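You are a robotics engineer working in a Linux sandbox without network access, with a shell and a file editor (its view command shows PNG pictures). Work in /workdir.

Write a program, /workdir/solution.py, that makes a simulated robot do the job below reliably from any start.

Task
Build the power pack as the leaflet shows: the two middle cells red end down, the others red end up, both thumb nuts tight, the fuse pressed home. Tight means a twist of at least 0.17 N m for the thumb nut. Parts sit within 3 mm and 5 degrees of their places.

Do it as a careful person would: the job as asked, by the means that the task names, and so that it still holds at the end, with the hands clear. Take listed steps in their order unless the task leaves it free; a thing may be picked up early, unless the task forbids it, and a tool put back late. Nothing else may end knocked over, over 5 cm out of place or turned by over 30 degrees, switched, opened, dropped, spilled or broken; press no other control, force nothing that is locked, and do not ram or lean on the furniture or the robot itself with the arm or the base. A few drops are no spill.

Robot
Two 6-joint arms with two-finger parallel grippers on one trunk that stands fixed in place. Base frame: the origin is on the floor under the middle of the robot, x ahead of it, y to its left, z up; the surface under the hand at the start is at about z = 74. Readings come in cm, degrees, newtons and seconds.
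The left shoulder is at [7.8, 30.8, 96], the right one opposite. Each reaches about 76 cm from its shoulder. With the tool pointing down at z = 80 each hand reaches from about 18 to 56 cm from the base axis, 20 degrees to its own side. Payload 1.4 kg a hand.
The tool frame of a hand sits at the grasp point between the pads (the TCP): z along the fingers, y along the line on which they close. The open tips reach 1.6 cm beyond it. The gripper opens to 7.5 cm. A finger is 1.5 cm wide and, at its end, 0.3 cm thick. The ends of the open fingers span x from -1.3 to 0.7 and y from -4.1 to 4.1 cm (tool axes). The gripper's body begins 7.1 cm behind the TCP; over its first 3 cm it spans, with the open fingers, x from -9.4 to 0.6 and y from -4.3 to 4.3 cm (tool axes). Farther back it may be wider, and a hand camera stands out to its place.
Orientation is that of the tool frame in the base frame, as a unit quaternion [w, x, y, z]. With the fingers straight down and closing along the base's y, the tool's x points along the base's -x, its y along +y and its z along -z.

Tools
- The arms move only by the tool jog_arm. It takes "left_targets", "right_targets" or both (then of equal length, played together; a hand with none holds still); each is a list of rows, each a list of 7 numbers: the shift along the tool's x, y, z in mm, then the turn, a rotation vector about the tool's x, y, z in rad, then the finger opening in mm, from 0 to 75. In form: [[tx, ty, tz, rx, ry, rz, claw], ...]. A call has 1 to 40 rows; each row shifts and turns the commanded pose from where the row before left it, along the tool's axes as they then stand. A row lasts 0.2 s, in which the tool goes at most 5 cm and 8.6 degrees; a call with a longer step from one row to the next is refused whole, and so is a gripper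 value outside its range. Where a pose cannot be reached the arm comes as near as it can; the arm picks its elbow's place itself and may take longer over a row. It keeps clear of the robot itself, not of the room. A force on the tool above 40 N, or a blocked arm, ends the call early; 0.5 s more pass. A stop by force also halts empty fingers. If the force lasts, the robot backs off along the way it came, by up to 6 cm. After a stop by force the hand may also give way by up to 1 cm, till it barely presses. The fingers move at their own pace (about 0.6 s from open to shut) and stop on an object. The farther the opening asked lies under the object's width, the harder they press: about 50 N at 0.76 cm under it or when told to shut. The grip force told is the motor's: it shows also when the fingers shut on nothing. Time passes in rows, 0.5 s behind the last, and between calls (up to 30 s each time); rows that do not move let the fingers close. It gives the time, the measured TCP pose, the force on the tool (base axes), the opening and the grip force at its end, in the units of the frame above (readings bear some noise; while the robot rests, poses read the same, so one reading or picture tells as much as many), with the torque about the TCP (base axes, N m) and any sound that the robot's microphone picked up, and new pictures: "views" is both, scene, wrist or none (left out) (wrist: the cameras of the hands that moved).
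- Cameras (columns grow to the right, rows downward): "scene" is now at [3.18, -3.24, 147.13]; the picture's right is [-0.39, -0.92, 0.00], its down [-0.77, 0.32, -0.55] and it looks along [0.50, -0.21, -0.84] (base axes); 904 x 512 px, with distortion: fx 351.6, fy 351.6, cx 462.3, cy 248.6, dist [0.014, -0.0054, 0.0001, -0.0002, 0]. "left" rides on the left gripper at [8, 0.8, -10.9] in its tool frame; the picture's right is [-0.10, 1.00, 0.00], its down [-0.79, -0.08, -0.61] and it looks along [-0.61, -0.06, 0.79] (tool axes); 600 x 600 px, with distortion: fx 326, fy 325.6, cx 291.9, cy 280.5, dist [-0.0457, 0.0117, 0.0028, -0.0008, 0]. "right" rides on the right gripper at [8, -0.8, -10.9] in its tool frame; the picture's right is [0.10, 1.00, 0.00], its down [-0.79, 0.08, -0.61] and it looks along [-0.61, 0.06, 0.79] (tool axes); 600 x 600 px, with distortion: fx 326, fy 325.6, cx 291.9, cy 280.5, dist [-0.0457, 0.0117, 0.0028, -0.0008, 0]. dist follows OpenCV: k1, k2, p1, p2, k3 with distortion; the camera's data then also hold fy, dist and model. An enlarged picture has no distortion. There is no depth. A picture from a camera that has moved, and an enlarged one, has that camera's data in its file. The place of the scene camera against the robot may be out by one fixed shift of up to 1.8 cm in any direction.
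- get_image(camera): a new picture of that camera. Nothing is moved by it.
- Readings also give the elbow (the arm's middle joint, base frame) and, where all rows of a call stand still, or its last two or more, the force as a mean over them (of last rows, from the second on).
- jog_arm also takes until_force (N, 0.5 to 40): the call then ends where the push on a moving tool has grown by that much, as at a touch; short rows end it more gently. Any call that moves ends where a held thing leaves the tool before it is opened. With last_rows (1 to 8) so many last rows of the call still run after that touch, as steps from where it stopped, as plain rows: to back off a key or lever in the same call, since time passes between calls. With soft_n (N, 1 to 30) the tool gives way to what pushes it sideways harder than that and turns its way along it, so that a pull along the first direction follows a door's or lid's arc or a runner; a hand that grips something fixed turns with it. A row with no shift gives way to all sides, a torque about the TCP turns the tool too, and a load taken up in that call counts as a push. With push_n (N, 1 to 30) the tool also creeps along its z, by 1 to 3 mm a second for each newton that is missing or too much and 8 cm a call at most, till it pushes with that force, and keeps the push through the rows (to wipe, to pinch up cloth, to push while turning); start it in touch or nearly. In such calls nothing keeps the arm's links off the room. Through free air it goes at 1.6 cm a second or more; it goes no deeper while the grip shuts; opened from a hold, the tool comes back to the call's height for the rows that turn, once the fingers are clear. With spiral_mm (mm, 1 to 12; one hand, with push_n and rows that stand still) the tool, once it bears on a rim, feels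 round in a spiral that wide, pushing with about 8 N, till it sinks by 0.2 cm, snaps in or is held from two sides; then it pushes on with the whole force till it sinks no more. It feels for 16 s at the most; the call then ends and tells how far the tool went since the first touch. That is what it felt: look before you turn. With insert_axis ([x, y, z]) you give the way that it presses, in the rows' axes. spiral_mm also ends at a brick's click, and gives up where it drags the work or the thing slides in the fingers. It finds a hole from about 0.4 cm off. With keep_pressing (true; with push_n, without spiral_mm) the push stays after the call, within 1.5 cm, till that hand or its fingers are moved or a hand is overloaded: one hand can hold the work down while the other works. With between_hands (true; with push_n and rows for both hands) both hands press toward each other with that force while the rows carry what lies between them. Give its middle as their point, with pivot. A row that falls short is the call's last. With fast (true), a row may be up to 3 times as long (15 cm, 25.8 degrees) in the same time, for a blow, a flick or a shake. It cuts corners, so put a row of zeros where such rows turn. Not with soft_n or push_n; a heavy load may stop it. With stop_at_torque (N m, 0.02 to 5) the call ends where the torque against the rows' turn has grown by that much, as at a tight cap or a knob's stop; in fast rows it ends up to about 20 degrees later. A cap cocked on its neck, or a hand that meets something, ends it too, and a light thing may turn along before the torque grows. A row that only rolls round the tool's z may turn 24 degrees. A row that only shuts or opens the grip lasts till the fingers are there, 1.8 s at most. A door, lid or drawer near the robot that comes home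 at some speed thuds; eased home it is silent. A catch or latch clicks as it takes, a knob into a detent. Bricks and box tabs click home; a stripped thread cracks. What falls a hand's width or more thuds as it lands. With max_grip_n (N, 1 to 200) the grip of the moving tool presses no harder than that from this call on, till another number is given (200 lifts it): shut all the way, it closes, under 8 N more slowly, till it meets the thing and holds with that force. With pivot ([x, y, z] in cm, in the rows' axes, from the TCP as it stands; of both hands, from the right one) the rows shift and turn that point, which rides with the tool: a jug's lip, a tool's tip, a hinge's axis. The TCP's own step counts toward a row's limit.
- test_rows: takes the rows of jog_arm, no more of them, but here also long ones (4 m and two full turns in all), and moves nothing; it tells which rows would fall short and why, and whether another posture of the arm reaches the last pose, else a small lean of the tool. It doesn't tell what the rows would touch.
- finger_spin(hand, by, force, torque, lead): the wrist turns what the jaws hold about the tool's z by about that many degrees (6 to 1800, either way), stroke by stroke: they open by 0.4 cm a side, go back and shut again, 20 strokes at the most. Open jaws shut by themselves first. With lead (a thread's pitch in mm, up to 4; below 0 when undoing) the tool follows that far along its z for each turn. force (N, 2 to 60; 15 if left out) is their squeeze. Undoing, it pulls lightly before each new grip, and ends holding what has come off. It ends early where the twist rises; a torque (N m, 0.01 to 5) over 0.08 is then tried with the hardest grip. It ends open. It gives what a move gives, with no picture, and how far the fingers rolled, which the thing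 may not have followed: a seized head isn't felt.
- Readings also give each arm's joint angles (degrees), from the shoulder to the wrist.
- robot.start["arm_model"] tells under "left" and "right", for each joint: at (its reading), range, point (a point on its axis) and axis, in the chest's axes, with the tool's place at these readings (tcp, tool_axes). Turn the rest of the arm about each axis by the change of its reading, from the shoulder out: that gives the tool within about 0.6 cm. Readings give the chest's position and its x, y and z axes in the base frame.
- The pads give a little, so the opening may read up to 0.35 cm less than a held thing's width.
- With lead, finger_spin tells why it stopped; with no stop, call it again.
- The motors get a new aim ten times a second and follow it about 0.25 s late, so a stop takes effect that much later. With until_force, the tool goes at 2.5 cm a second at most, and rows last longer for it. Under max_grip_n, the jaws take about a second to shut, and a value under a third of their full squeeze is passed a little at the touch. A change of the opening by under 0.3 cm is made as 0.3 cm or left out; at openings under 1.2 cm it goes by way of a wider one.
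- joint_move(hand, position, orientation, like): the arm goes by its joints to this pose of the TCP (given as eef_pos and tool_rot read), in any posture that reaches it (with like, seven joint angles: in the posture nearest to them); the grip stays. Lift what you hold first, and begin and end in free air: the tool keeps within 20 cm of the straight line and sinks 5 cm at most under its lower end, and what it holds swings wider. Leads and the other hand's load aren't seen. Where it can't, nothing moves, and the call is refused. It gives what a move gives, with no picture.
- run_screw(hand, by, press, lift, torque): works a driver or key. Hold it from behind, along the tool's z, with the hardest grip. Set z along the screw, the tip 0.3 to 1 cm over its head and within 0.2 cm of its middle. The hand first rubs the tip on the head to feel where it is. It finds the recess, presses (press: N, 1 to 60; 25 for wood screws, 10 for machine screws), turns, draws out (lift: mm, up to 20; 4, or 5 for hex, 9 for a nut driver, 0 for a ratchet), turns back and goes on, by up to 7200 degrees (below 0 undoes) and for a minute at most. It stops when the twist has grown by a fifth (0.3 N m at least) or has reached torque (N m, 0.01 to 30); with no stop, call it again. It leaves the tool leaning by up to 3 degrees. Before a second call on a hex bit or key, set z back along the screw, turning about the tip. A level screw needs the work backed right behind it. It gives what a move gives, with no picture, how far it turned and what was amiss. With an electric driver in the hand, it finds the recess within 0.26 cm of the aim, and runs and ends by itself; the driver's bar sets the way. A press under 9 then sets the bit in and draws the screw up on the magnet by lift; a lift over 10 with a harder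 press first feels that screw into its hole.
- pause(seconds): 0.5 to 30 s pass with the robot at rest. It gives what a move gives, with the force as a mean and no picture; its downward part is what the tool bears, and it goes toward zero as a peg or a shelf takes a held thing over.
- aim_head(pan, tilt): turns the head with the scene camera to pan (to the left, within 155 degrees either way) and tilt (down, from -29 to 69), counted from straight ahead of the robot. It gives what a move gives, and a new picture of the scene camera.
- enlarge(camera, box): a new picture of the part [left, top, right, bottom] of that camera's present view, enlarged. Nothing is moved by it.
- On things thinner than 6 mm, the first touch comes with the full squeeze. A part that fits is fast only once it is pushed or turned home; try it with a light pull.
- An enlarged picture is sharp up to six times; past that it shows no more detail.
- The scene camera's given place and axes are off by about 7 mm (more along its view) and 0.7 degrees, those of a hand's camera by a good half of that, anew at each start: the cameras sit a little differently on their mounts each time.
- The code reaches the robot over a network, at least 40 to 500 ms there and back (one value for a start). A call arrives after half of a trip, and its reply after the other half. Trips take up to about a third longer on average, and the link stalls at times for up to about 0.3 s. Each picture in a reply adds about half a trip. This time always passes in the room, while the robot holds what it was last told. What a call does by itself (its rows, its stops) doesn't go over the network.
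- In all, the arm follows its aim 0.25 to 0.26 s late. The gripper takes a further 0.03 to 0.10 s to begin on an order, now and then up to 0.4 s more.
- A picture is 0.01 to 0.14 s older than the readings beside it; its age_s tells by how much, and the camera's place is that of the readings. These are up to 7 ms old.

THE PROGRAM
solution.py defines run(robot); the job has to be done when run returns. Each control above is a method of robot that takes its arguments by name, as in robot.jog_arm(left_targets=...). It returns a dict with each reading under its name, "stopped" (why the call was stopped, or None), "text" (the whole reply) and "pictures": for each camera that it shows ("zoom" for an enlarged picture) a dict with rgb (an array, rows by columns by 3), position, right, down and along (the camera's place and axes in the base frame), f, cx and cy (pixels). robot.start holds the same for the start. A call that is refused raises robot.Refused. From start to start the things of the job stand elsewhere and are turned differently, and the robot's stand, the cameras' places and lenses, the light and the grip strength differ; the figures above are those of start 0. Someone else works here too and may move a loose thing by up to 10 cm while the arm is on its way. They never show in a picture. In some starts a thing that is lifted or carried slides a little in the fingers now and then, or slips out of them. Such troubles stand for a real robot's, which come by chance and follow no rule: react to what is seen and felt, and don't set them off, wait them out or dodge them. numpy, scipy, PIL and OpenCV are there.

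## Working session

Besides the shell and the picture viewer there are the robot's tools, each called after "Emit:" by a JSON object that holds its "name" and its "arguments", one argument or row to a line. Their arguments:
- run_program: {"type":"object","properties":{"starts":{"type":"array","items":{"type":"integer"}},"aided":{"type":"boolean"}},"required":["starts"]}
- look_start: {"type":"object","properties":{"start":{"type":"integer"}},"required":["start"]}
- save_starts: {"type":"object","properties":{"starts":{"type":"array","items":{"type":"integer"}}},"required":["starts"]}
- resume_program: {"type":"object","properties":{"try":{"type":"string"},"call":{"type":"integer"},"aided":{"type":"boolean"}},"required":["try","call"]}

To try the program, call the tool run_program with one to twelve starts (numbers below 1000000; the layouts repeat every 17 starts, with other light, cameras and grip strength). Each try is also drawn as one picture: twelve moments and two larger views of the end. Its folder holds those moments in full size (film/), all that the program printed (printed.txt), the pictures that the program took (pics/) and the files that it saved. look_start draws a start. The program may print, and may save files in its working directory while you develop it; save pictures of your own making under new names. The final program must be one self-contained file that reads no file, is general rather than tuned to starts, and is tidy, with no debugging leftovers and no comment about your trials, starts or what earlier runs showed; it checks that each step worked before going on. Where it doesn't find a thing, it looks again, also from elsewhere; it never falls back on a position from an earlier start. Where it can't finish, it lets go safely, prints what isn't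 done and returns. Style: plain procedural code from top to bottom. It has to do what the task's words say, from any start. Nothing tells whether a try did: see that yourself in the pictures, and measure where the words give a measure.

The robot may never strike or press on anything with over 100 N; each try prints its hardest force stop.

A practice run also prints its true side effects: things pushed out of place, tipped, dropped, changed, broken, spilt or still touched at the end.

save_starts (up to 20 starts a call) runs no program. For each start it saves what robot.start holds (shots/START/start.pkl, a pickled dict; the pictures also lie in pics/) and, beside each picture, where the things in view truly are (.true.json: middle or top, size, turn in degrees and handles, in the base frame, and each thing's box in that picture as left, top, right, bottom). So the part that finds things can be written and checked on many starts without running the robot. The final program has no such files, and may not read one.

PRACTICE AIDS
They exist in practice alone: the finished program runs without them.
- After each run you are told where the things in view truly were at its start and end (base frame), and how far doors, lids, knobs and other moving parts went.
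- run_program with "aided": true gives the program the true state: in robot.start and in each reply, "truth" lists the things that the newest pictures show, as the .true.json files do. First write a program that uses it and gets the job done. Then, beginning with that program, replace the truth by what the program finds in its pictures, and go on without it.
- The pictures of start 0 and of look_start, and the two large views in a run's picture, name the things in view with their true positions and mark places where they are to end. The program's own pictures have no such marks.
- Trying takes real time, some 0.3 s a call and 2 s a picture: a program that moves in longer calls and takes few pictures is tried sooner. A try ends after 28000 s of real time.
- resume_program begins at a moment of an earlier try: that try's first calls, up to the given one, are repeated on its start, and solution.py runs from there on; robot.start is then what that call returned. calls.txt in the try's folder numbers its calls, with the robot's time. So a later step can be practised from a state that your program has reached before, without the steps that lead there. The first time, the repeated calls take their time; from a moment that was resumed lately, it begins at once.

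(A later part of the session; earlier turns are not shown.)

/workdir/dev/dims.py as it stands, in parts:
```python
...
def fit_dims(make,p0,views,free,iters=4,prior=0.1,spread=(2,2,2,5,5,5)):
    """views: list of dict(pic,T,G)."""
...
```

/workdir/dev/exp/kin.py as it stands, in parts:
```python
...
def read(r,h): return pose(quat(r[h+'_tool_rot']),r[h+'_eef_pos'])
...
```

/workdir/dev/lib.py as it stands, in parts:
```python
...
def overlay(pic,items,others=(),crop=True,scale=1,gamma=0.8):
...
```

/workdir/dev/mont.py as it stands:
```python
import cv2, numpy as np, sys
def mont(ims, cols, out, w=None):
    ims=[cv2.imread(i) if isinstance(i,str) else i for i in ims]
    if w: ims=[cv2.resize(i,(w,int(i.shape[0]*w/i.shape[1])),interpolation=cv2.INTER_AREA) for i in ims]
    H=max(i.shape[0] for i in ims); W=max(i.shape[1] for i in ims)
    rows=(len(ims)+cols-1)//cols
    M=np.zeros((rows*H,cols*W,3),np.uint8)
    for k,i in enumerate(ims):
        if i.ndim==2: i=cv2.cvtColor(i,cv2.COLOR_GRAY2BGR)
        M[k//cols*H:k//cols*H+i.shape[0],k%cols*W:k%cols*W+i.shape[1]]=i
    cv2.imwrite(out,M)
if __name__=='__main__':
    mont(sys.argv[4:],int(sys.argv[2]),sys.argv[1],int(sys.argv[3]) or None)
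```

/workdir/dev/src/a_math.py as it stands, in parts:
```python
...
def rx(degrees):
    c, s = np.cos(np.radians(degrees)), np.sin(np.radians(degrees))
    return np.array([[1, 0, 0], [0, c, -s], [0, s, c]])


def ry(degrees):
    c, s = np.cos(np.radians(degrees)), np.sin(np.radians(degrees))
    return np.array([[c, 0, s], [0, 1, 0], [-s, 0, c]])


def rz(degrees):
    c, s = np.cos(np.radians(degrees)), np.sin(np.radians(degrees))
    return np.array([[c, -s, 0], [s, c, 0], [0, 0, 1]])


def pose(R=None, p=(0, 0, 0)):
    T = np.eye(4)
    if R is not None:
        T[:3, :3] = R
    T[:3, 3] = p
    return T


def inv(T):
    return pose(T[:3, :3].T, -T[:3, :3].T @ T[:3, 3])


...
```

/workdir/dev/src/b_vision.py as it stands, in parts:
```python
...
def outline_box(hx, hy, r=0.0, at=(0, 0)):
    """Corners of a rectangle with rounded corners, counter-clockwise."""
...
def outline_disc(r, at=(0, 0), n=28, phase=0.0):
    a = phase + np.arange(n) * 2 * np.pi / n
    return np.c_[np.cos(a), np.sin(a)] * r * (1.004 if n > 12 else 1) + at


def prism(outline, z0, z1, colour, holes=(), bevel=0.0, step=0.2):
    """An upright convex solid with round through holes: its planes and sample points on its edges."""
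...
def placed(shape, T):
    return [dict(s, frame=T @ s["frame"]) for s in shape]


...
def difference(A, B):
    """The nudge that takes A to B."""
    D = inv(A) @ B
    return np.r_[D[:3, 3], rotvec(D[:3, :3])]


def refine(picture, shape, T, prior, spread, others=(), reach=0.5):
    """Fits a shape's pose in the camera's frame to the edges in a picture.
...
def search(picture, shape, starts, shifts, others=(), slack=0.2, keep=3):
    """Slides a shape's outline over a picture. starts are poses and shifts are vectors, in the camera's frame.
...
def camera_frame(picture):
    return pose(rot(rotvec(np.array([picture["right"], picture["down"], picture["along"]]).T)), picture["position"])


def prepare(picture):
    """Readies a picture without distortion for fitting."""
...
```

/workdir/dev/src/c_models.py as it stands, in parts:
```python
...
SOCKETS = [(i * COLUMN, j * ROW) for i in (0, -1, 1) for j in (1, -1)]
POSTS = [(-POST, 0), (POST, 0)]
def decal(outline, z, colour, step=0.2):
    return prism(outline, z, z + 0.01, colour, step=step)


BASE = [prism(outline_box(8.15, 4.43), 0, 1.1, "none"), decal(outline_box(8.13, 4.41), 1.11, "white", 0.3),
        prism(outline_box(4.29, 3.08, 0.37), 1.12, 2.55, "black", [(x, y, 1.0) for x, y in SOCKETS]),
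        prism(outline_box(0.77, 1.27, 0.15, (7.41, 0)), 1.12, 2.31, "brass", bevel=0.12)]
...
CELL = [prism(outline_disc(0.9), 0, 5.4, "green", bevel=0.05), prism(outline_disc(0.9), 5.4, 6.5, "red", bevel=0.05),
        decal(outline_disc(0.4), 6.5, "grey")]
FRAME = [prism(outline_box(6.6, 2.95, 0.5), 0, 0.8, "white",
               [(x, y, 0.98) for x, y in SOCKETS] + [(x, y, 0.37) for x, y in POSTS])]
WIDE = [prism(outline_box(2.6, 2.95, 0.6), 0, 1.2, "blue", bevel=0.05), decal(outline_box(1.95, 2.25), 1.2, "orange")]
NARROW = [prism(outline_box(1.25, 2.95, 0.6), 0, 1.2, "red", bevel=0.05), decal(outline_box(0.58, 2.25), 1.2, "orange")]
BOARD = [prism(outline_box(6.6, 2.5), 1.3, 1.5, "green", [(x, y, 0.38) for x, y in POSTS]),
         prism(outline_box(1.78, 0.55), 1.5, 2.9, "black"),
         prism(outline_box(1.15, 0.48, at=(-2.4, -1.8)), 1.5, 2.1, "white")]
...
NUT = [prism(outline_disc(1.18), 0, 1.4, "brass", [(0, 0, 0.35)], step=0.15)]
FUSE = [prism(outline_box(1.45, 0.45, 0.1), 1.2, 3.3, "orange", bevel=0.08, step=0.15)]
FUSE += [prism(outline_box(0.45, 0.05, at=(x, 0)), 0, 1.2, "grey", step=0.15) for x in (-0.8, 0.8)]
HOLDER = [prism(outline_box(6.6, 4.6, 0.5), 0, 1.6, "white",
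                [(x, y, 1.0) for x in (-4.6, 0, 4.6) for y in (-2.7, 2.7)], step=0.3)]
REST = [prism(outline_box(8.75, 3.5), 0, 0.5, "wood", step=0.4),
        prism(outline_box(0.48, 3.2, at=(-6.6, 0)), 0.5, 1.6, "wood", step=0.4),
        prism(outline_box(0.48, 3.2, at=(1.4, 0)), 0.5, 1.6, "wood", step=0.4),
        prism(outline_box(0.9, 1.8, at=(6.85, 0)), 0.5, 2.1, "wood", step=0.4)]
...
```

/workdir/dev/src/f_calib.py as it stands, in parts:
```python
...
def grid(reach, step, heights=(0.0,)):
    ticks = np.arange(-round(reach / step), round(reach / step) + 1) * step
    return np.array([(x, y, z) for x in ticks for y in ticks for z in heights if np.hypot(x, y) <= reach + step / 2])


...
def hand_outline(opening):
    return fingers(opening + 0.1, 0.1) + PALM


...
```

View /workdir/dev/a.png

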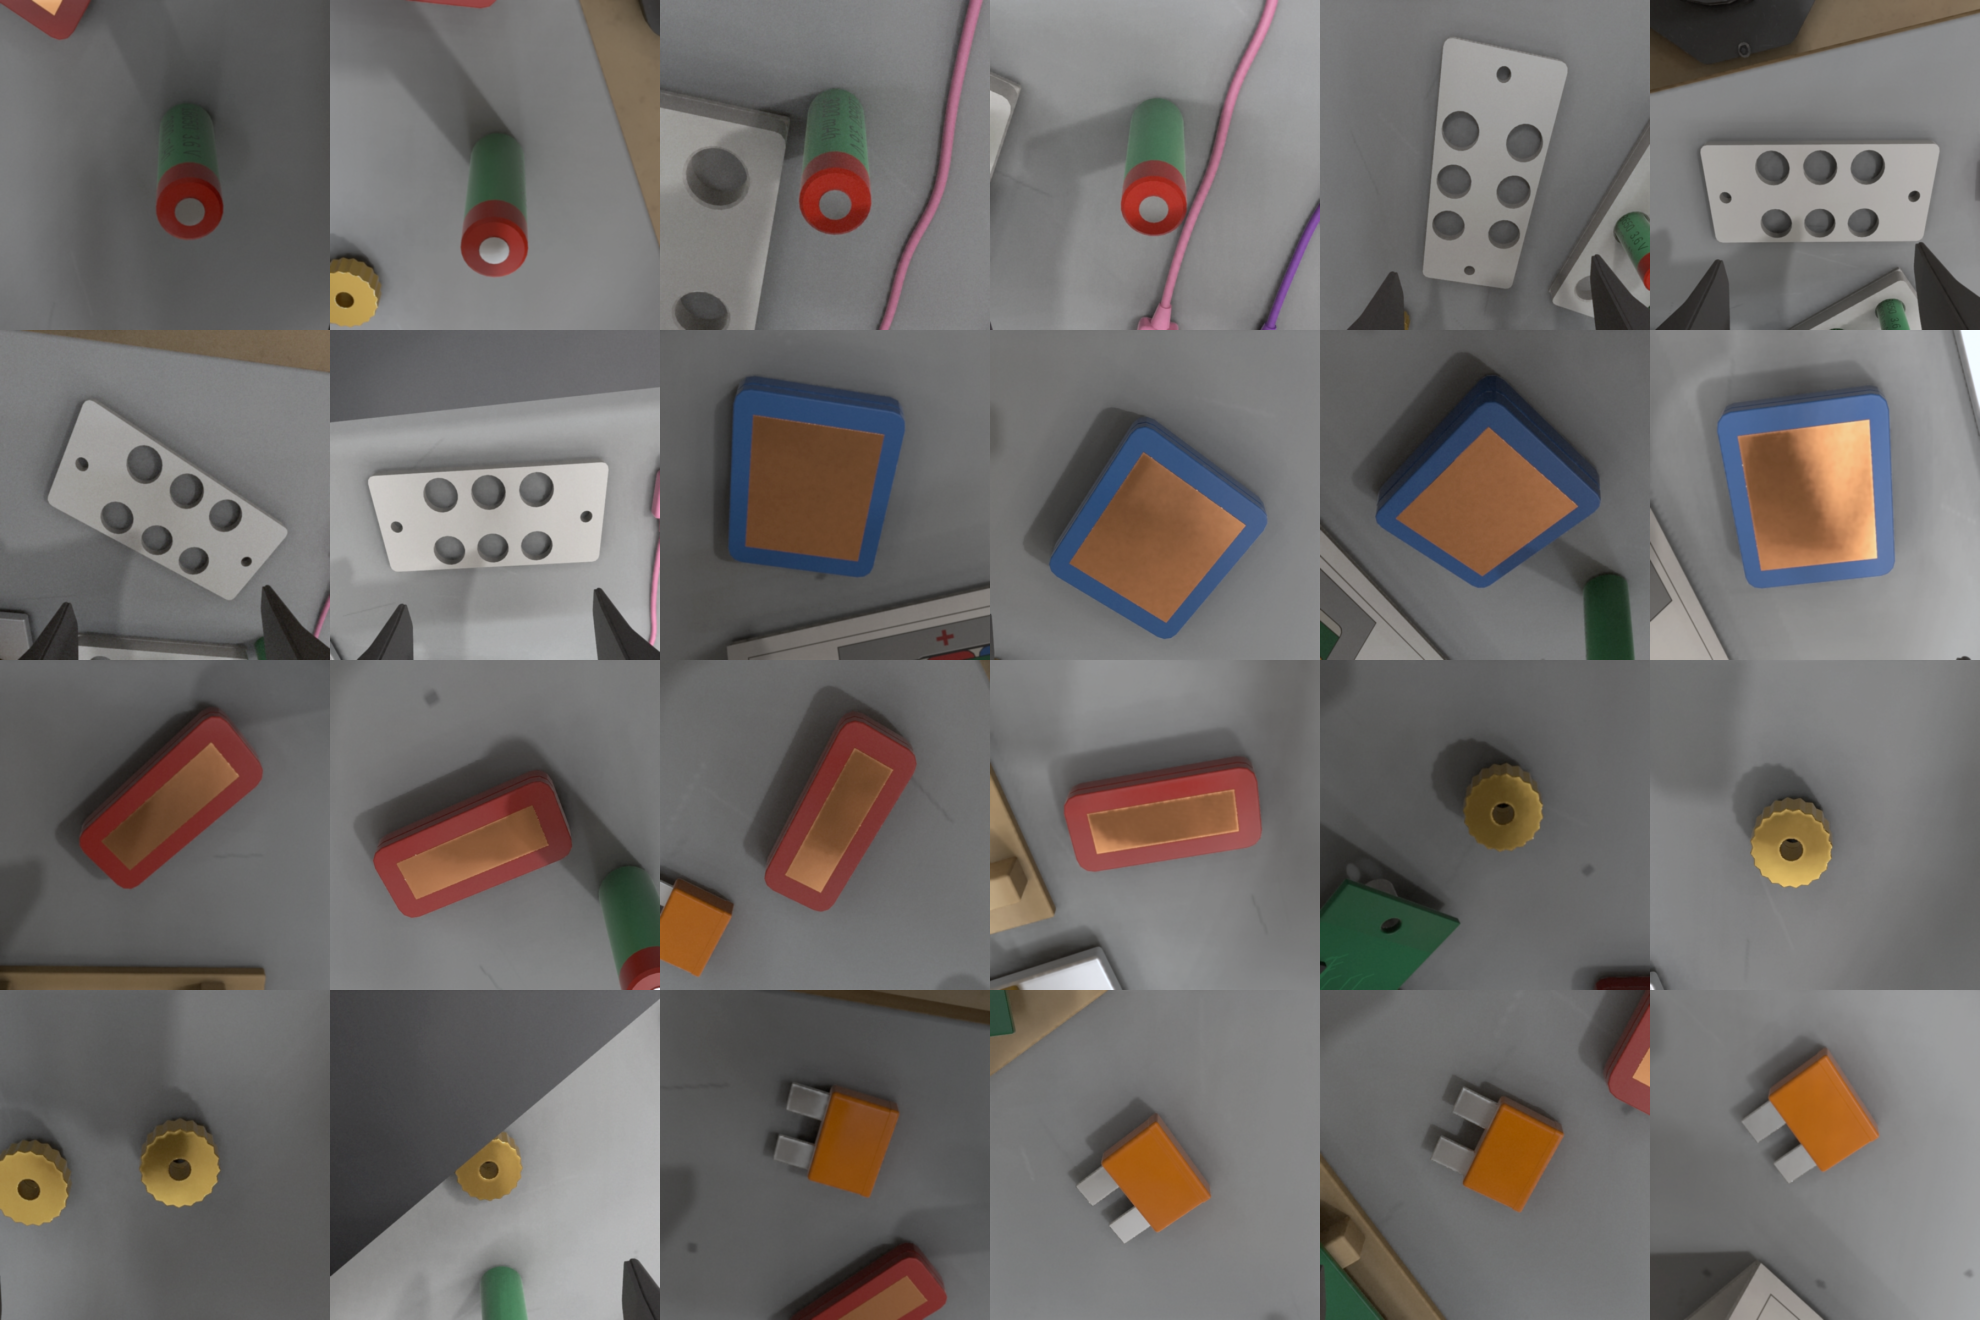

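```bash
cd /workdir/dev; cat > an11.py <<'E'
from lib import *
d=pickle.load(open('../runs/012_start26/ov.pkl','rb'))
v=[v for v in d['views'] if v['t']['name']=='thumb nut' and v['t']['centre'][0]<22][0]
p=v['pic']; F=p['frame']; print(F[:3,3],p['image'].shape)
for uv in ((330*0/330*600,(1265-990)/330*600),((620-330)/330*600,(1030-990)/330*600)):
    r=F[:3,:3]@[(uv[0]-p['cx'])/p['f'],(uv[1]-p['cy'])/p['f'],1]; print([ (F[:3,3]+r*(z-F[2,3])/r[2]).round(1) for z in (80,85,90)])
p=d['pic']; F=camera_frame(p); im=p['rgb'].astype(float).mean(2); print(im.shape)
for u in (300,700):
  col=cv2.GaussianBlur(im,(0,0),2)[:,u]; g=abs(np.diff(col)); ks=[k for k in range(650,len(g)-1) if g[k]>1.2 and g[k]>=g[k-1] and g[k]>g[k+1]]
  for k in ks:
    r=F[:3,:3]@[(u-p['cx'])/p['f'],(k-p['cy'])/p['f'],1]; print(u,k,col[k-5].round(),col[min(k+5,len(g))].round(),[ (F[:3,3]+r*(z-F[2,3])/r[2]).round(1) for z in (74,80,85,90)])
mont([pickle.load(open(f,'rb'))['pic']['rgb'][...,::-1] for f in sorted(glob.glob('../runs/012_*/ov.pkl'))],3,'a.png',660)
E
python3 an11.py
```

```text
[11.75  9.1  99.73] (600, 600, 3)
[array([18. , -1.9, 80. ]), array([16.4,  0.9, 85. ]), array([14.8,  3.7, 90. ])]
[array([18.3,  9.2, 80. ]), array([16.6,  9.2, 85. ]), array([15. ,  9.1, 90. ])]
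(1218, 1778)
300 710 174.0 165.0 [array([43.7, 24.3, 74. ]), array([40.5, 22.2, 80. ]), array([37.9, 20.5, 85. ]), array([35.2, 18.7, 90. ])]
300 718 165.0 172.0 [array([43.1, 24.2, 74. ]), array([40. , 22.2, 80. ]), array([37.4, 20.4, 85. ]), array([34.8, 18.7, 90. ])]
300 730 173.0 168.0 [array([42.3, 24.2, 74. ]), array([39.2, 22.1, 80. ]), array([36.7, 20.4, 85. ]), array([34.1, 18.6, 90. ])]
300 734 171.0 170.0 [array([42. , 24.1, 74. ]), array([39. , 22.1, 80. ]), array([36.4, 20.3, 85. ]), array([33.9, 18.6, 90. ])]
300 762 158.0 149.0 [array([40.2, 24. , 74. ]), array([37.3, 21.9, 80. ]), array([34.9, 20.2, 85. ]), array([32.4, 18.5, 90. ])]
300 785 149.0 162.0 [array([38.7, 23.8, 74. ]), array([35.9, 21.8, 80. ]), array([33.6, 20.1, 85. ]), array([31.3, 18.4, 90. ])]
300 979 199.0 182.0 [array([27.3, 22.7, 74. ]), array([25.4, 20.8, 80. ]), array([23.9, 19.2, 85. ]), array([22.3, 17.5, 90. ])]
300 987 184.0 250.0 [array([26.9, 22.7, 74. ]), array([25. , 20.8, 80. ]), array([23.5, 19.1, 85. ]), array([22. , 17.5, 90. ])]
300 997 250.0 78.0 [array([26.3, 22.7, 74. ]), array([24.5, 20.7, 80. ]), array([23.1, 19.1, 85. ]), array([21.6, 17.5, 90. ])]
300 1011 80.0 107.0 [array([25.6, 22.6, 74. ]), array([23.9, 20.7, 80. ]), array([22.4, 19. , 85. ]), array([21. , 17.4, 90. ])]
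300 1031 109.0 253.0 [array([24.6, 22.5, 74. ]), array([22.9, 20.6, 80. ]), array([21.6, 19. , 85. ]), array([20.2, 17.3, 90. ])]
300 1063 254.0 74.0 [array([23. , 22.3, 74. ]), array([21.5, 20.4, 80. ]), array([20.2, 18.8, 85. ]), array([18.9, 17.2, 90. ])]
300 1072 79.0 131.0 [array([22.5, 22.3, 74. ]), array([21. , 20.4, 80. ]), array([19.8, 18.8, 85. ]), array([18.6, 17.2, 90. ])]
300 1082 131.0 150.0 [array([22. , 22.3, 74. ]), array([20.6, 20.3, 80. ]), array([19.4, 18.8, 85. ]), array([18.2, 17.2, 90. ])]
300 1090 148.0 139.0 [array([21.6, 22.2, 74. ]), array([20.2, 20.3, 80. ]), array([19.1, 18.7, 85. ]), array([17.9, 17.1, 90. ])]
300 1098 142.0 147.0 [array([21.2, 22.2, 74. ]), array([19.9, 20.3, 80. ]), array([18.7, 18.7, 85. ]), array([17.6, 17.1, 90. ])]
300 1104 126.0 230.0 [array([21. , 22.2, 74. ]), array([19.6, 20.3, 80. ]), array([18.5, 18.7, 85. ]), array([17.4, 17.1, 90. ])]
300 1111 220.0 108.0 [array([20.6, 22.1, 74. ]), array([19.3, 20.2, 80. ]), array([18.2, 18.6, 85. ]), array([17.1, 17.1, 90. ])]
300 1118 130.0 154.0 [array([20.3, 22.1, 74. ]), array([19. , 20.2, 80. ]), array([17.9, 18.6, 85. ]), array([16.9, 17. , 90. ])]
300 1129 157.0 181.0 [array([19.8, 22. , 74. ]), array([18.5, 20.2, 80. ]), array([17.5, 18.6, 85. ]), array([16.5, 17. , 90. ])]
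300 1167 181.0 114.0 [array([18. , 21.9, 74. ]), array([16.9, 20. , 80. ]), array([16. , 18.4, 85. ]), array([15.1, 16.9, 90. ])]
300 1214 112.0 23.0 [array([15.9, 21.7, 74. ]), array([15. , 19.8, 80. ]), array([14.2, 18.3, 85. ]), array([13.4, 16.7, 90. ])]
700 675 186.0 178.0 [array([42.6, -0.9, 74. ]), array([39.5, -0.9, 80. ]), array([36.9, -0.9, 85. ]), array([34.3, -1. , 90. ])]
700 682 177.0 240.0 [array([42.1, -0.8, 74. ]), array([39.1, -0.9, 80. ]), array([36.5, -0.9, 85. ]), array([34. , -0.9, 90. ])]
700 691 240.0 83.0 [array([41.5, -0.8, 74. ]), array([38.5, -0.8, 80. ]), array([36. , -0.8, 85. ]), array([33.5, -0.9, 90. ])]
700 758 78.0 26.0 [array([37. , -0.3, 74. ]), array([34.4, -0.4, 80. ]), array([32.2, -0.5, 85. ]), array([30. , -0.5, 90. ])]
700 767 28.0 85.0 [array([36.4, -0.3, 74. ]), array([33.8, -0.4, 80. ]), array([31.7, -0.4, 85. ]), array([29.5, -0.5, 90. ])]
700 773 50.0 156.0 [array([36.1, -0.2, 74. ]), array([33.5, -0.3, 80. ]), array([31.4, -0.4, 85. ]), array([29.2, -0.5, 90. ])]
700 783 156.0 87.0 [array([35.4, -0.2, 74. ]), array([32.9, -0.3, 80. ]), array([30.8, -0.3, 85. ]), array([28.7, -0.4, 90. ])]
700 793 87.0 36.0 [array([34.8, -0.1, 74. ]), array([32.3, -0.2, 80. ]), array([30.3, -0.3, 85. ]), array([28.2, -0.4, 90. ])]
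700 801 32.0 216.0 [array([34.3, -0.1, 74. ]), array([31.9, -0.2, 80. ]), array([29.9, -0.2, 85. ]), array([27.8, -0.3, 90. ])]
700 812 226.0 200.0 [array([33.6,  0. , 74. ]), array([31.3, -0.1, 80. ]), array([29.3, -0.2, 85. ]), array([27.3, -0.3, 90. ])]
700 816 221.0 232.0 [array([33.4,  0. , 74. ]), array([31. , -0.1, 80. ]), array([29.1, -0.2, 85. ]), array([27.1, -0.3, 90. ])]
700 826 232.0 80.0 [array([32.8,  0.1, 74. ]), array([30.5, -0. , 80. ]), array([28.6, -0.1, 85. ]), array([26.6, -0.2, 90. ])]
700 836 80.0 135.0 [array([32.2,  0.1, 74. ]), array([29.9,  0. , 80. ]), array([28.1, -0.1, 85. ]), array([26.2, -0.2, 90. ])]
700 848 140.0 158.0 [array([31.5,  0.2, 74. ]), array([29.3,  0.1, 80. ]), array([27.4, -0. , 85. ]), array([25.6, -0.1, 90. ])]
700 900 168.0 147.0 [array([28.5,  0.5, 74. ]), array([26.5,  0.4, 80. ]), array([24.9,  0.2, 85. ]), array([23.3,  0.1, 90. ])]
700 906 154.0 162.0 [array([28.1,  0.5, 74. ]), array([26.2,  0.4, 80. ]), array([24.6,  0.3, 85. ]), array([23. ,  0.1, 90. ])]
700 912 153.0 175.0 [array([27.8,  0.6, 74. ]), array([25.9,  0.4, 80. ]), array([24.3,  0.3, 85. ]), array([22.7,  0.2, 90. ])]
700 920 172.0 160.0 [array([27.4,  0.6, 74. ]), array([25.5,  0.5, 80. ]), array([24. ,  0.3, 85. ]), array([22.4,  0.2, 90. ])]
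700 930 160.0 80.0 [array([26.8,  0.7, 74. ]), array([25. ,  0.5, 80. ]), array([23.5,  0.4, 85. ]), array([22. ,  0.2, 90. ])]
700 965 73.0 70.0 [array([24.9,  0.8, 74. ]), array([23.3,  0.7, 80. ]), array([21.9,  0.5, 85. ]), array([20.5,  0.4, 90. ])]
700 971 68.0 99.0 [array([24.6,  0.9, 74. ]), array([23. ,  0.7, 80. ]), array([21.6,  0.6, 85. ]), array([20.3,  0.4, 90. ])]
700 978 86.0 130.0 [array([24.3,  0.9, 74. ]), array([22.7,  0.7, 80. ]), array([21.3,  0.6, 85. ]), array([20. ,  0.4, 90. ])]
700 1098 175.0 105.0 [array([18.3,  1.5, 74. ]), array([17.2,  1.3, 80. ]), array([16.3,  1.1, 85. ]), array([15.3,  0.9, 90. ])]
700 1214 98.0 20.0 [array([13.2,  2. , 74. ]), array([12.5,  1.7, 80. ]), array([11.9,  1.5, 85. ]), array([11.3,  1.3, 90. ])]
```

View /workdir/dev/a.png

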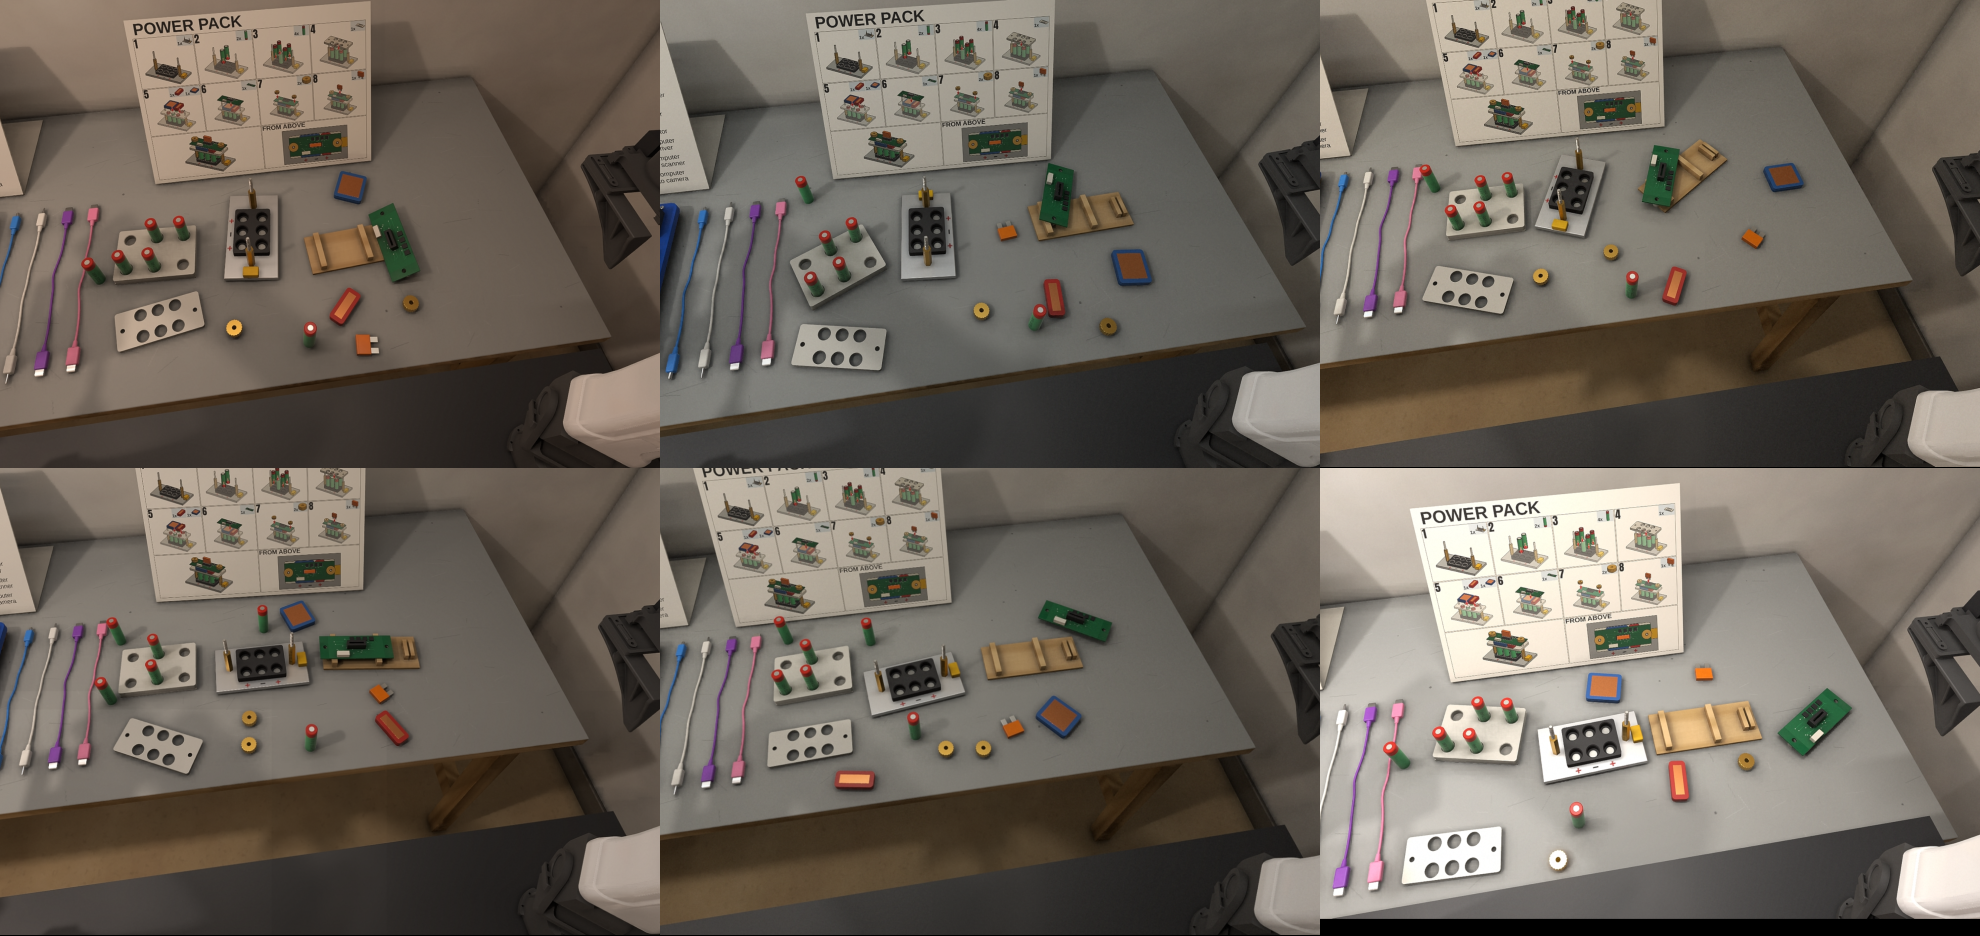

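```bash
cd /workdir/dev
cat > an12.py <<'E'
from dims import *
V=[]
for f in sorted(glob.glob('../runs/012_*/ov.pkl')):
    d=pickle.load(open(f,'rb'))
    for v in d['views']: v['pic']['image']=v['pic']['image'].astype(np.float32); v['run']=f[8:-7]
    V+=d['views']
SH={'cell':CELL,'spacer frame':FRAME,'wide contact cap':WIDE,'narrow contact cap':NARROW,'thumb nut':NUT,'fuse':FUSE,'protection board':BOARD,'board rest':REST,'cell holder':HOLDER}
def tp(t):
    c=np.array(t['centre']); R=rz(t['yaw']); h=t['size'][2]
    if t['name']=='fuse': Rs=[R@rx(90),R@rx(-90)]
    elif t['tilt']: Rs=[R@rx(s*t['tilt']) for s in(1,-1)]+[R@ry(s*t['tilt']) for s in(1,-1)]
    else: Rs=[R]
    return [pose(R,c-R@(0,0,h/2)) for R in Rs]
for v in V:
    p=v['pic']; view=inv(p['frame']); S=SH[v['t']['name']]
    v['G']=placed(hand_outline(round(v['width'],1)),inv(v['mount']))
    sh=grid(2.4,.2)@view[:3,:3].T
    c=search(p,S,[view@T for T in tp(v['t'])],sh,slack=.25,keep=1)[0][1]
    sp=(1,1,.15,.7,.7,5) if v['t']['name'] not in('fuse','protection board') else (1,1,1,4,4,4) if v['t']['name']!='fuse' else (1,.15,1,2,5,2)
    T=c
    for reach in (.6,.3): T,s,n=refine(p,S,T,c,sp,v['G'],reach)
    v['T']=T; v['s']=s; v['spread']=sp
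for n in SH:
    X=[v for v in V if v['t']['name']==n]
    if X: print(n,np.array([v['s'] for v in X]))
pickle.dump(V,open('an12.pkl','wb'))
E
python3 an12.py
```

```text
cell [0.76 0.73 0.88 0.77 0.58 0.63 0.83 0.74 0.58 0.81 0.72 0.77 0.68 0.79 0.82 0.74 0.77 0.63 0.64 0.72 0.72 0.63 0.89]
spacer frame [0.92 0.83 0.98 0.9  0.91 0.97 0.97 0.97 0.98 0.86 0.94 0.83]
wide contact cap [0.8  0.87 0.84 0.78 0.9  0.85 0.82 0.78 0.81 0.77 0.86 0.71]
narrow contact cap [0.58 0.59 0.65 0.71 0.59 0.79 0.74 0.6  0.66 0.74 0.7  0.75]
thumb nut [0.65 0.64 0.59 0.65 0.62 0.59 0.67 0.62 0.62 0.59 0.64 0.43]
fuse [0.84 0.85 0.9  0.79 0.86 0.87 0.82 0.78 0.86 0.65 0.85 0.8 ]
protection board [0.7  0.62 0.76 0.7  0.7  0.64 0.83 0.79 0.84 0.82 0.72 0.79]
```

```bash
cd /workdir/dev; cat > an13.py <<'E'
from dims import *
V=pickle.load(open('an12.pkl','rb'))
def cell(p): return [prism(outline_disc(p['r']),0,p['b'],'green',bevel=.05),prism(outline_disc(p['r']),p['b'],p['h'],'red',bevel=.05),decal(outline_disc(p['d']),p['h'],'grey')]
def frame(p): return [prism(outline_box(p['x'],p['y'],p['c']),0,p['h'],'white',[(i*p['cx'],j*p['cy'],p['r']) for i in(0,-1,1) for j in (1,-1)]+[(s*p['px'],0,p['pr']) for s in(1,-1)])]
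def cap(col): return lambda p:[prism(outline_box(p['x'],p['y'],p['c']),0,p['h'],col,bevel=.03),decal(outline_box(p['dx'],p['dy']),p['h'],'orange')]
def nut(p): return [prism(outline_disc(p['r']),p['z'],p['h'],'brass',[(0,0,p['hr'])],step=.15)]
def fuse(p): return [prism(outline_box(p['x'],p['y'],.1),p['z'],p['h'],'orange',bevel=.08,step=.15)]+[prism(outline_box(p['bx'],p['by'],at=(s*p['bo'],0)),0,p['z'],'grey',step=.15) for s in(1,-1)]
def board(p): return [prism(outline_box(p['x'],p['y']),p['z0'],p['z'],'green',[(s*p['px'],0,p['pr']) for s in(1,-1)]),prism(outline_box(p['fx'],p['fy']),p['z'],p['fh'],'black'),prism(outline_box(p['wx'],p['wy'],at=(p['wa'],p['wb'])),p['z'],p['wh'],'white')]+[prism(outline_box(p['cx'],p['cy'],at=(p['c0']+k*p['cs'],p['cb'])),p['z'],p['ch'],'black') for k in range(4)]
J={'cell':(cell,dict(r=.9,b=5.4,h=6.5,d=.4),'r b d'),
'spacer frame':(frame,dict(x=6.6,y=2.95,c=.5,h=.8,cx=2.7,cy=1.7,r=.98,px=5.61,pr=.37),'x y c h cx cy r pr'),
'wide contact cap':(cap('blue'),dict(x=2.6,y=2.95,c=.6,h=1.2,dx=1.95,dy=2.25),'x c h dx dy'),
'narrow contact cap':(cap('red'),dict(x=1.25,y=2.95,c=.6,h=1.2,dx=.58,dy=2.25),'x c h dx dy'),
'thumb nut':(nut,dict(r=1.18,z=.3,h=1.4,hr=.35),'r z hr'),
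'fuse':(fuse,dict(x=1.45,y=.45,z=1.2,h=3.3,bx=.45,by=.05,bo=.8),'x y z h bx by bo'),
'protection board':(board,dict(x=6.6,y=2.5,z0=1.3,z=1.5,px=5.61,pr=.38,fx=1.78,fy=.55,fh=2.9,wx=1.15,wy=.48,wa=-2.4,wb=-1.8,wh=2.1,cx=.43,cy=.38,c0=-.6,cs=1.2,cb=1.75,ch=1.7),'x y z0 pr fx fy fh wx wy wa wb wh cx cy c0 cs cb ch')}
ims=[]
for n,(mk,p0,free) in J.items():
    X=[v for v in V if v['t']['name']==n and v['s']>.55]; print(n)
    import io,contextlib
    b=io.StringIO()
    with contextlib.redirect_stdout(b): p=fit_dims(mk,p0,X,free.split(),iters=6,prior=.15)
    print(b.getvalue().splitlines()[-1])
    Z=np.array([(v['pic']['frame']@v['T'])[2,3]-74 for v in X]); print('z',Z)
    for v in (X[1],X[-2]): ims.append(cv2.resize(overlay(v['pic'],[(mk(p),v['T'])],v['G']),(380,380)))
mont(ims,5,'a.png')
E
python3 an13.py
```

```text
cell
5 rms 1.018 score 0.807 bias px 0.02 {'r': 0.923, 'b': 5.198, 'd': 0.418}
z [-0.33  0.05 -0.35 -0.47  0.18  0.07 -0.39 -0.29 -0.1  -0.42 -0.3  -0.15  0.24 -0.24 -0.37 -0.17 -0.43 -0.16 -0.2  -0.59 -0.14 -0.12 -0.56]
spacer frame
5 rms 0.313 score 0.942 bias px 0.13 {'x': 6.612, 'y': 2.984, 'c': 0.424, 'h': 0.648, 'cx': 2.704, 'cy': 1.704, 'r': 0.964, 'pr': 0.345}
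z [0.12 0.2  0.15 0.15 0.14 0.15 0.23 0.21 0.05 0.05 0.12 0.16]
wide contact cap
5 rms 0.432 score 0.937 bias px -0.06 {'x': 2.598, 'c': 0.506, 'h': 1.17, 'dx': 2.008, 'dy': 2.261}
z [-0.15 -0.15 -0.03 -0.05  0.08  0.07  0.1   0.05  0.07  0.11  0.08  0.14]
narrow contact cap
5 rms 0.606 score 0.915 bias px -0.10 {'x': 1.253, 'c': 0.499, 'h': 1.191, 'dx': 0.659, 'dy': 2.261}
z [-0.05 -0.12 -0.03 -0.19 -0.41  0.03 -0.06 -0.46 -0.07  0.01  0.06  0.03]
thumb nut
5 rms 1.264 score 0.778 bias px 0.56 {'r': 1.214, 'z': 0.435, 'hr': 0.312}
z [-0.08  0.09 -0.12 -0.1   0.04  0.11  0.07  0.15 -0.01  0.04 -0.06]
fuse
5 rms 0.653 score 0.936 bias px -0.20 {'x': 1.44, 'y': 0.457, 'z': 1.182, 'h': 3.31, 'bx': 0.408, 'by': 0.009, 'bo': 0.828}
z [ 0.62  0.5   0.62  0.6   0.55  0.61  0.58  0.54  0.59 -0.09  0.42  0.48]
protection board
5 rms 0.449 score 0.947 bias px -0.09 {'x': 6.59, 'y': 2.483, 'z0': 1.209, 'pr': 0.378, 'fx': 1.686, 'fy': 0.583, 'fh': 2.76, 'wx': 1.085, 'wy': 0.435, 'wa': -2.506, 'wb': -1.859, 'wh': 2.287, 'cx': 0.399, 'cy': 0.449, 'c0': -0.597, 'cs': 1.203, 'cb': 1.66, 'ch': 1.723}
z [0.71 0.78 0.58 0.56 1.   1.03 0.94 0.93 0.06 0.07 0.12 0.14]
```

View /workdir/dev/a.png

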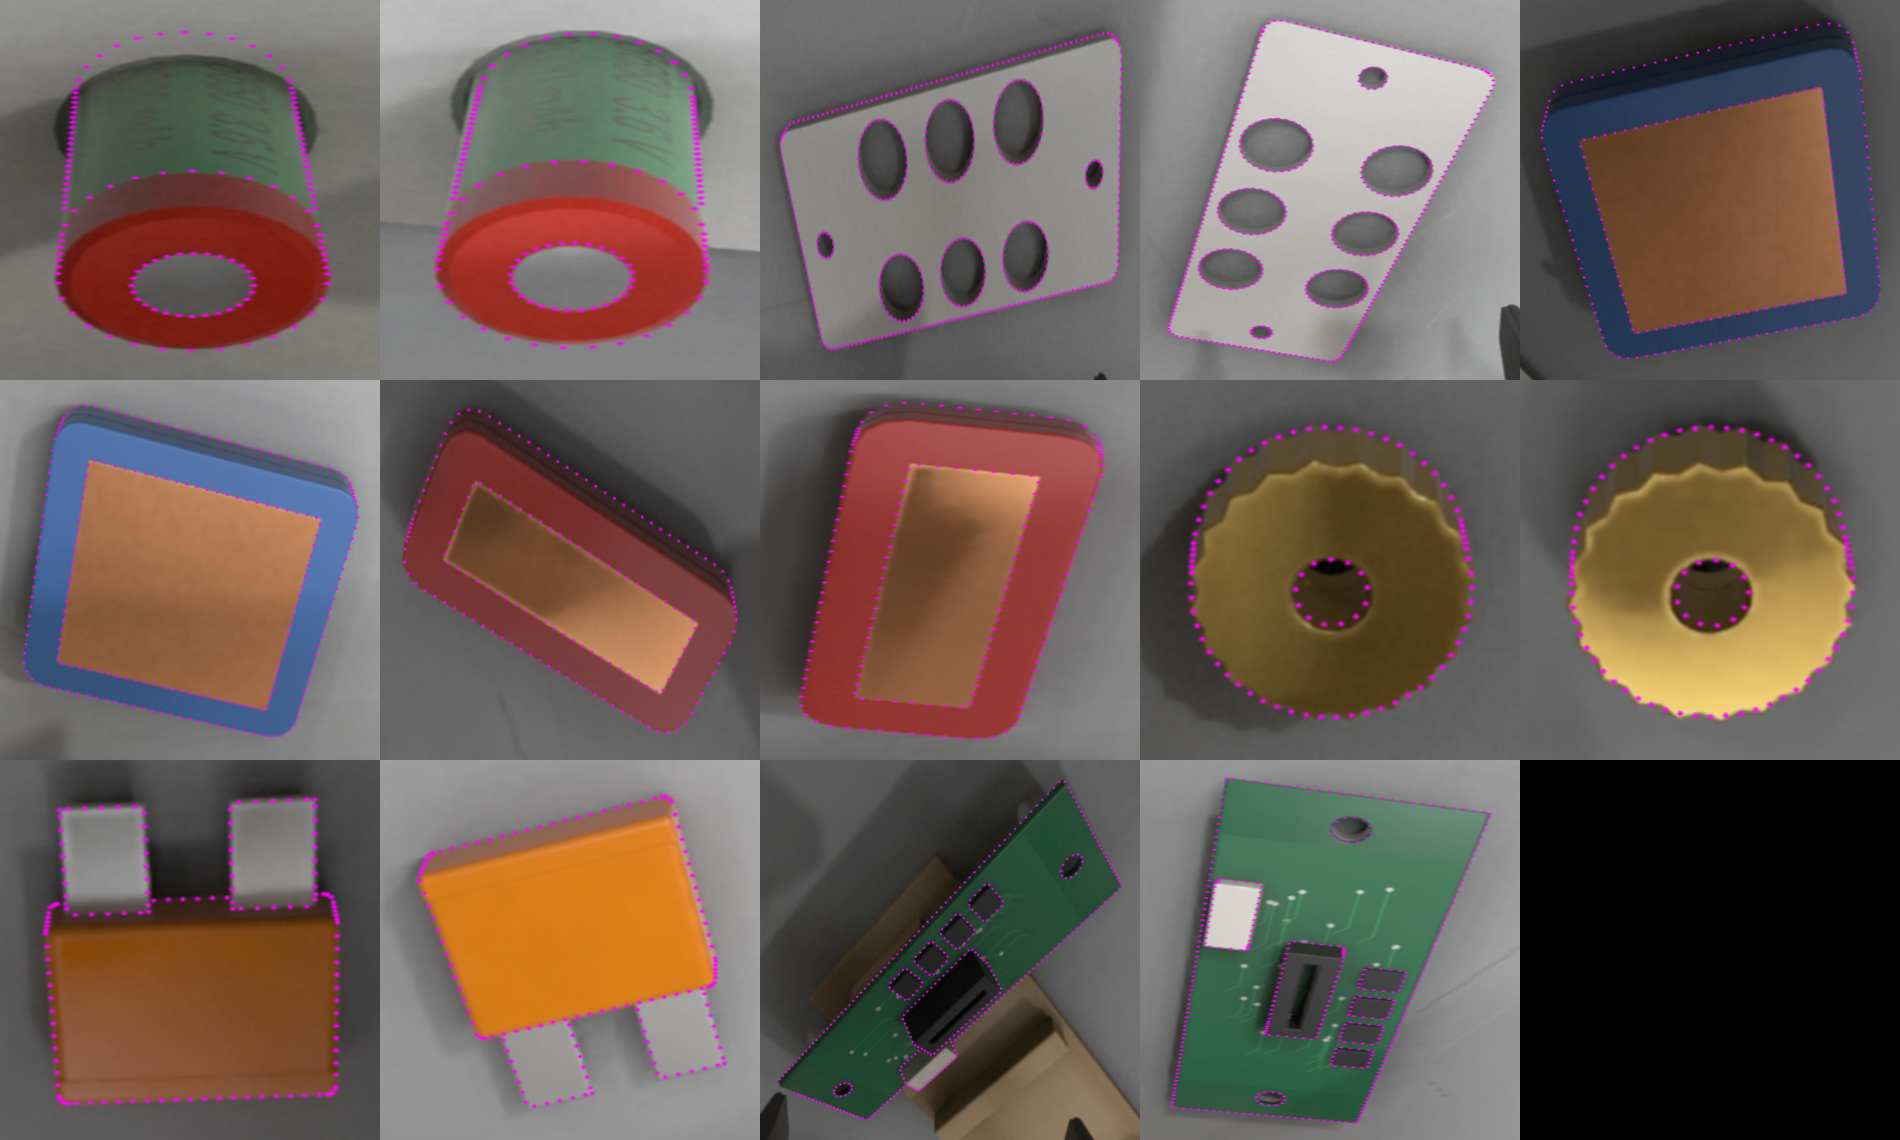

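```bash
cd /workdir/dev; python3 - <<'E'
import re
s=open('src/c_models.py').read()
a=s.index('CELL = '); b=s.index('HOLDER = ')
s=s[:a]+'''CELL = [prism(outline_disc(0.92), 0, 5.25, "green", bevel=0.05),
        prism(outline_disc(0.92), 5.25, 6.5, "red", bevel=0.05), decal(outline_disc(0.415), 6.5, "grey")]
FRAME = [prism(outline_box(6.61, 2.97, 0.42), 0.15, 0.8, "white",
               [(x, y, 0.965) for x, y in SOCKETS] + [(x, y, 0.345) for x, y in POSTS])]
WIDE = [prism(outline_box(2.6, 2.95, 0.5), 0, 1.2, "blue", bevel=0.03), decal(outline_box(2.01, 2.26), 1.2, "orange")]
NARROW = [prism(outline_box(1.25, 2.95, 0.5), 0, 1.2, "red", bevel=0.03), decal(outline_box(0.66, 2.26), 1.2, "orange")]
BOARD = [prism(outline_box(6.6, 2.49), 1.3, 1.6, "green", [(x, y, 0.378) for x, y in POSTS]),
         prism(outline_box(1.69, 0.585), 1.6, 2.87, "black"),
         prism(outline_box(1.085, 0.435, at=(-2.51, -1.86)), 1.6, 2.39, "white")]
BOARD += [prism(outline_box(0.4, 0.45, at=(x, 1.66)), 1.6, 1.82, "black") for x in (-0.6, 0.6, 1.8, 3.0)]
BOARD += [prism(outline_disc(0.6, at, 8), 0, 1.3, "none", [(*at, 0.378)]) for at in POSTS]
NUT = [prism(outline_disc(1.19), 0.43, 1.4, "brass", [(0, 0, 0.32)], step=0.15),
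       prism(outline_disc(0.6, n=8), 0, 0.43, "none")]
FUSE = [prism(outline_box(1.44, 0.45, 0.1), 1.19, 3.3, "orange", bevel=0.08, step=0.15)]
FUSE += [prism(outline_box(0.41, 0.03, at=(x, 0)), 0, 1.19, "grey", step=0.15) for x in (-0.83, 0.83)]
'''+s[b:]
open('src/c_models.py','w').write(s)
E
cat > an14.py <<'E'
from dims import *
D=[pickle.load(open(f,'rb')) for f in sorted(glob.glob('../runs/01[12]_*/ov.pkl'))]
def tp(t): return pose(rz(t['yaw']),(*t['centre'][:2],74))
views={'cell holder':[],'board rest':[]}; ims=[]
for d in D:
    p=prepare(d['pic']); view=inv(p['frame']); B=tp([t for t in d['truth'] if t['name']=='pack base'][0])
    T=search(p,BASE,[view@B],grid(4,.25)@view[:3,:3].T,slack=.25,keep=1)[0][1]
    for reach in(.6,.3): T,s,n=refine(p,BASE,T,T,(2,2,2,.7,.7,2),(),reach)
    e=difference(B,p['frame']@T); print('base',round(s,2),e[:3],np.degrees(e[3:]))
    p['frame']=B@inv(T); d['p']=p
pickle.dump([(d['p'],d['truth']) for d in D],open('an14.pkl','wb'))
p=D[-1]['p']; cv2.imwrite('a.png',D[-1]['pic']['rgb'][:900,150:1600,::-1])
E
python3 an14.py
```

```text
base 0.83 [1.17 0.65 1.99] [ 0.33 -0.52  0.09]
base 0.88 [-0.04  1.25 -0.53] [ 0.51  0.42 -0.33]
base 0.9 [-0.92 -0.49 -0.56] [-0.08  0.01  0.11]
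base 0.89 [0.93 0.15 0.68] [ 0.21 -0.05  0.43]
base 0.9 [0.81 0.41 1.19] [0.16 0.05 0.23]
base 0.84 [0.57 1.29 1.48] [ 0.43  0.   -0.53]
base 0.82 [-0.14 -1.26  1.69] [-0.12 -0.12 -0.16]
base 0.82 [-1.19 -0.31  1.72] [ 0.37 -0.    1.05]
```

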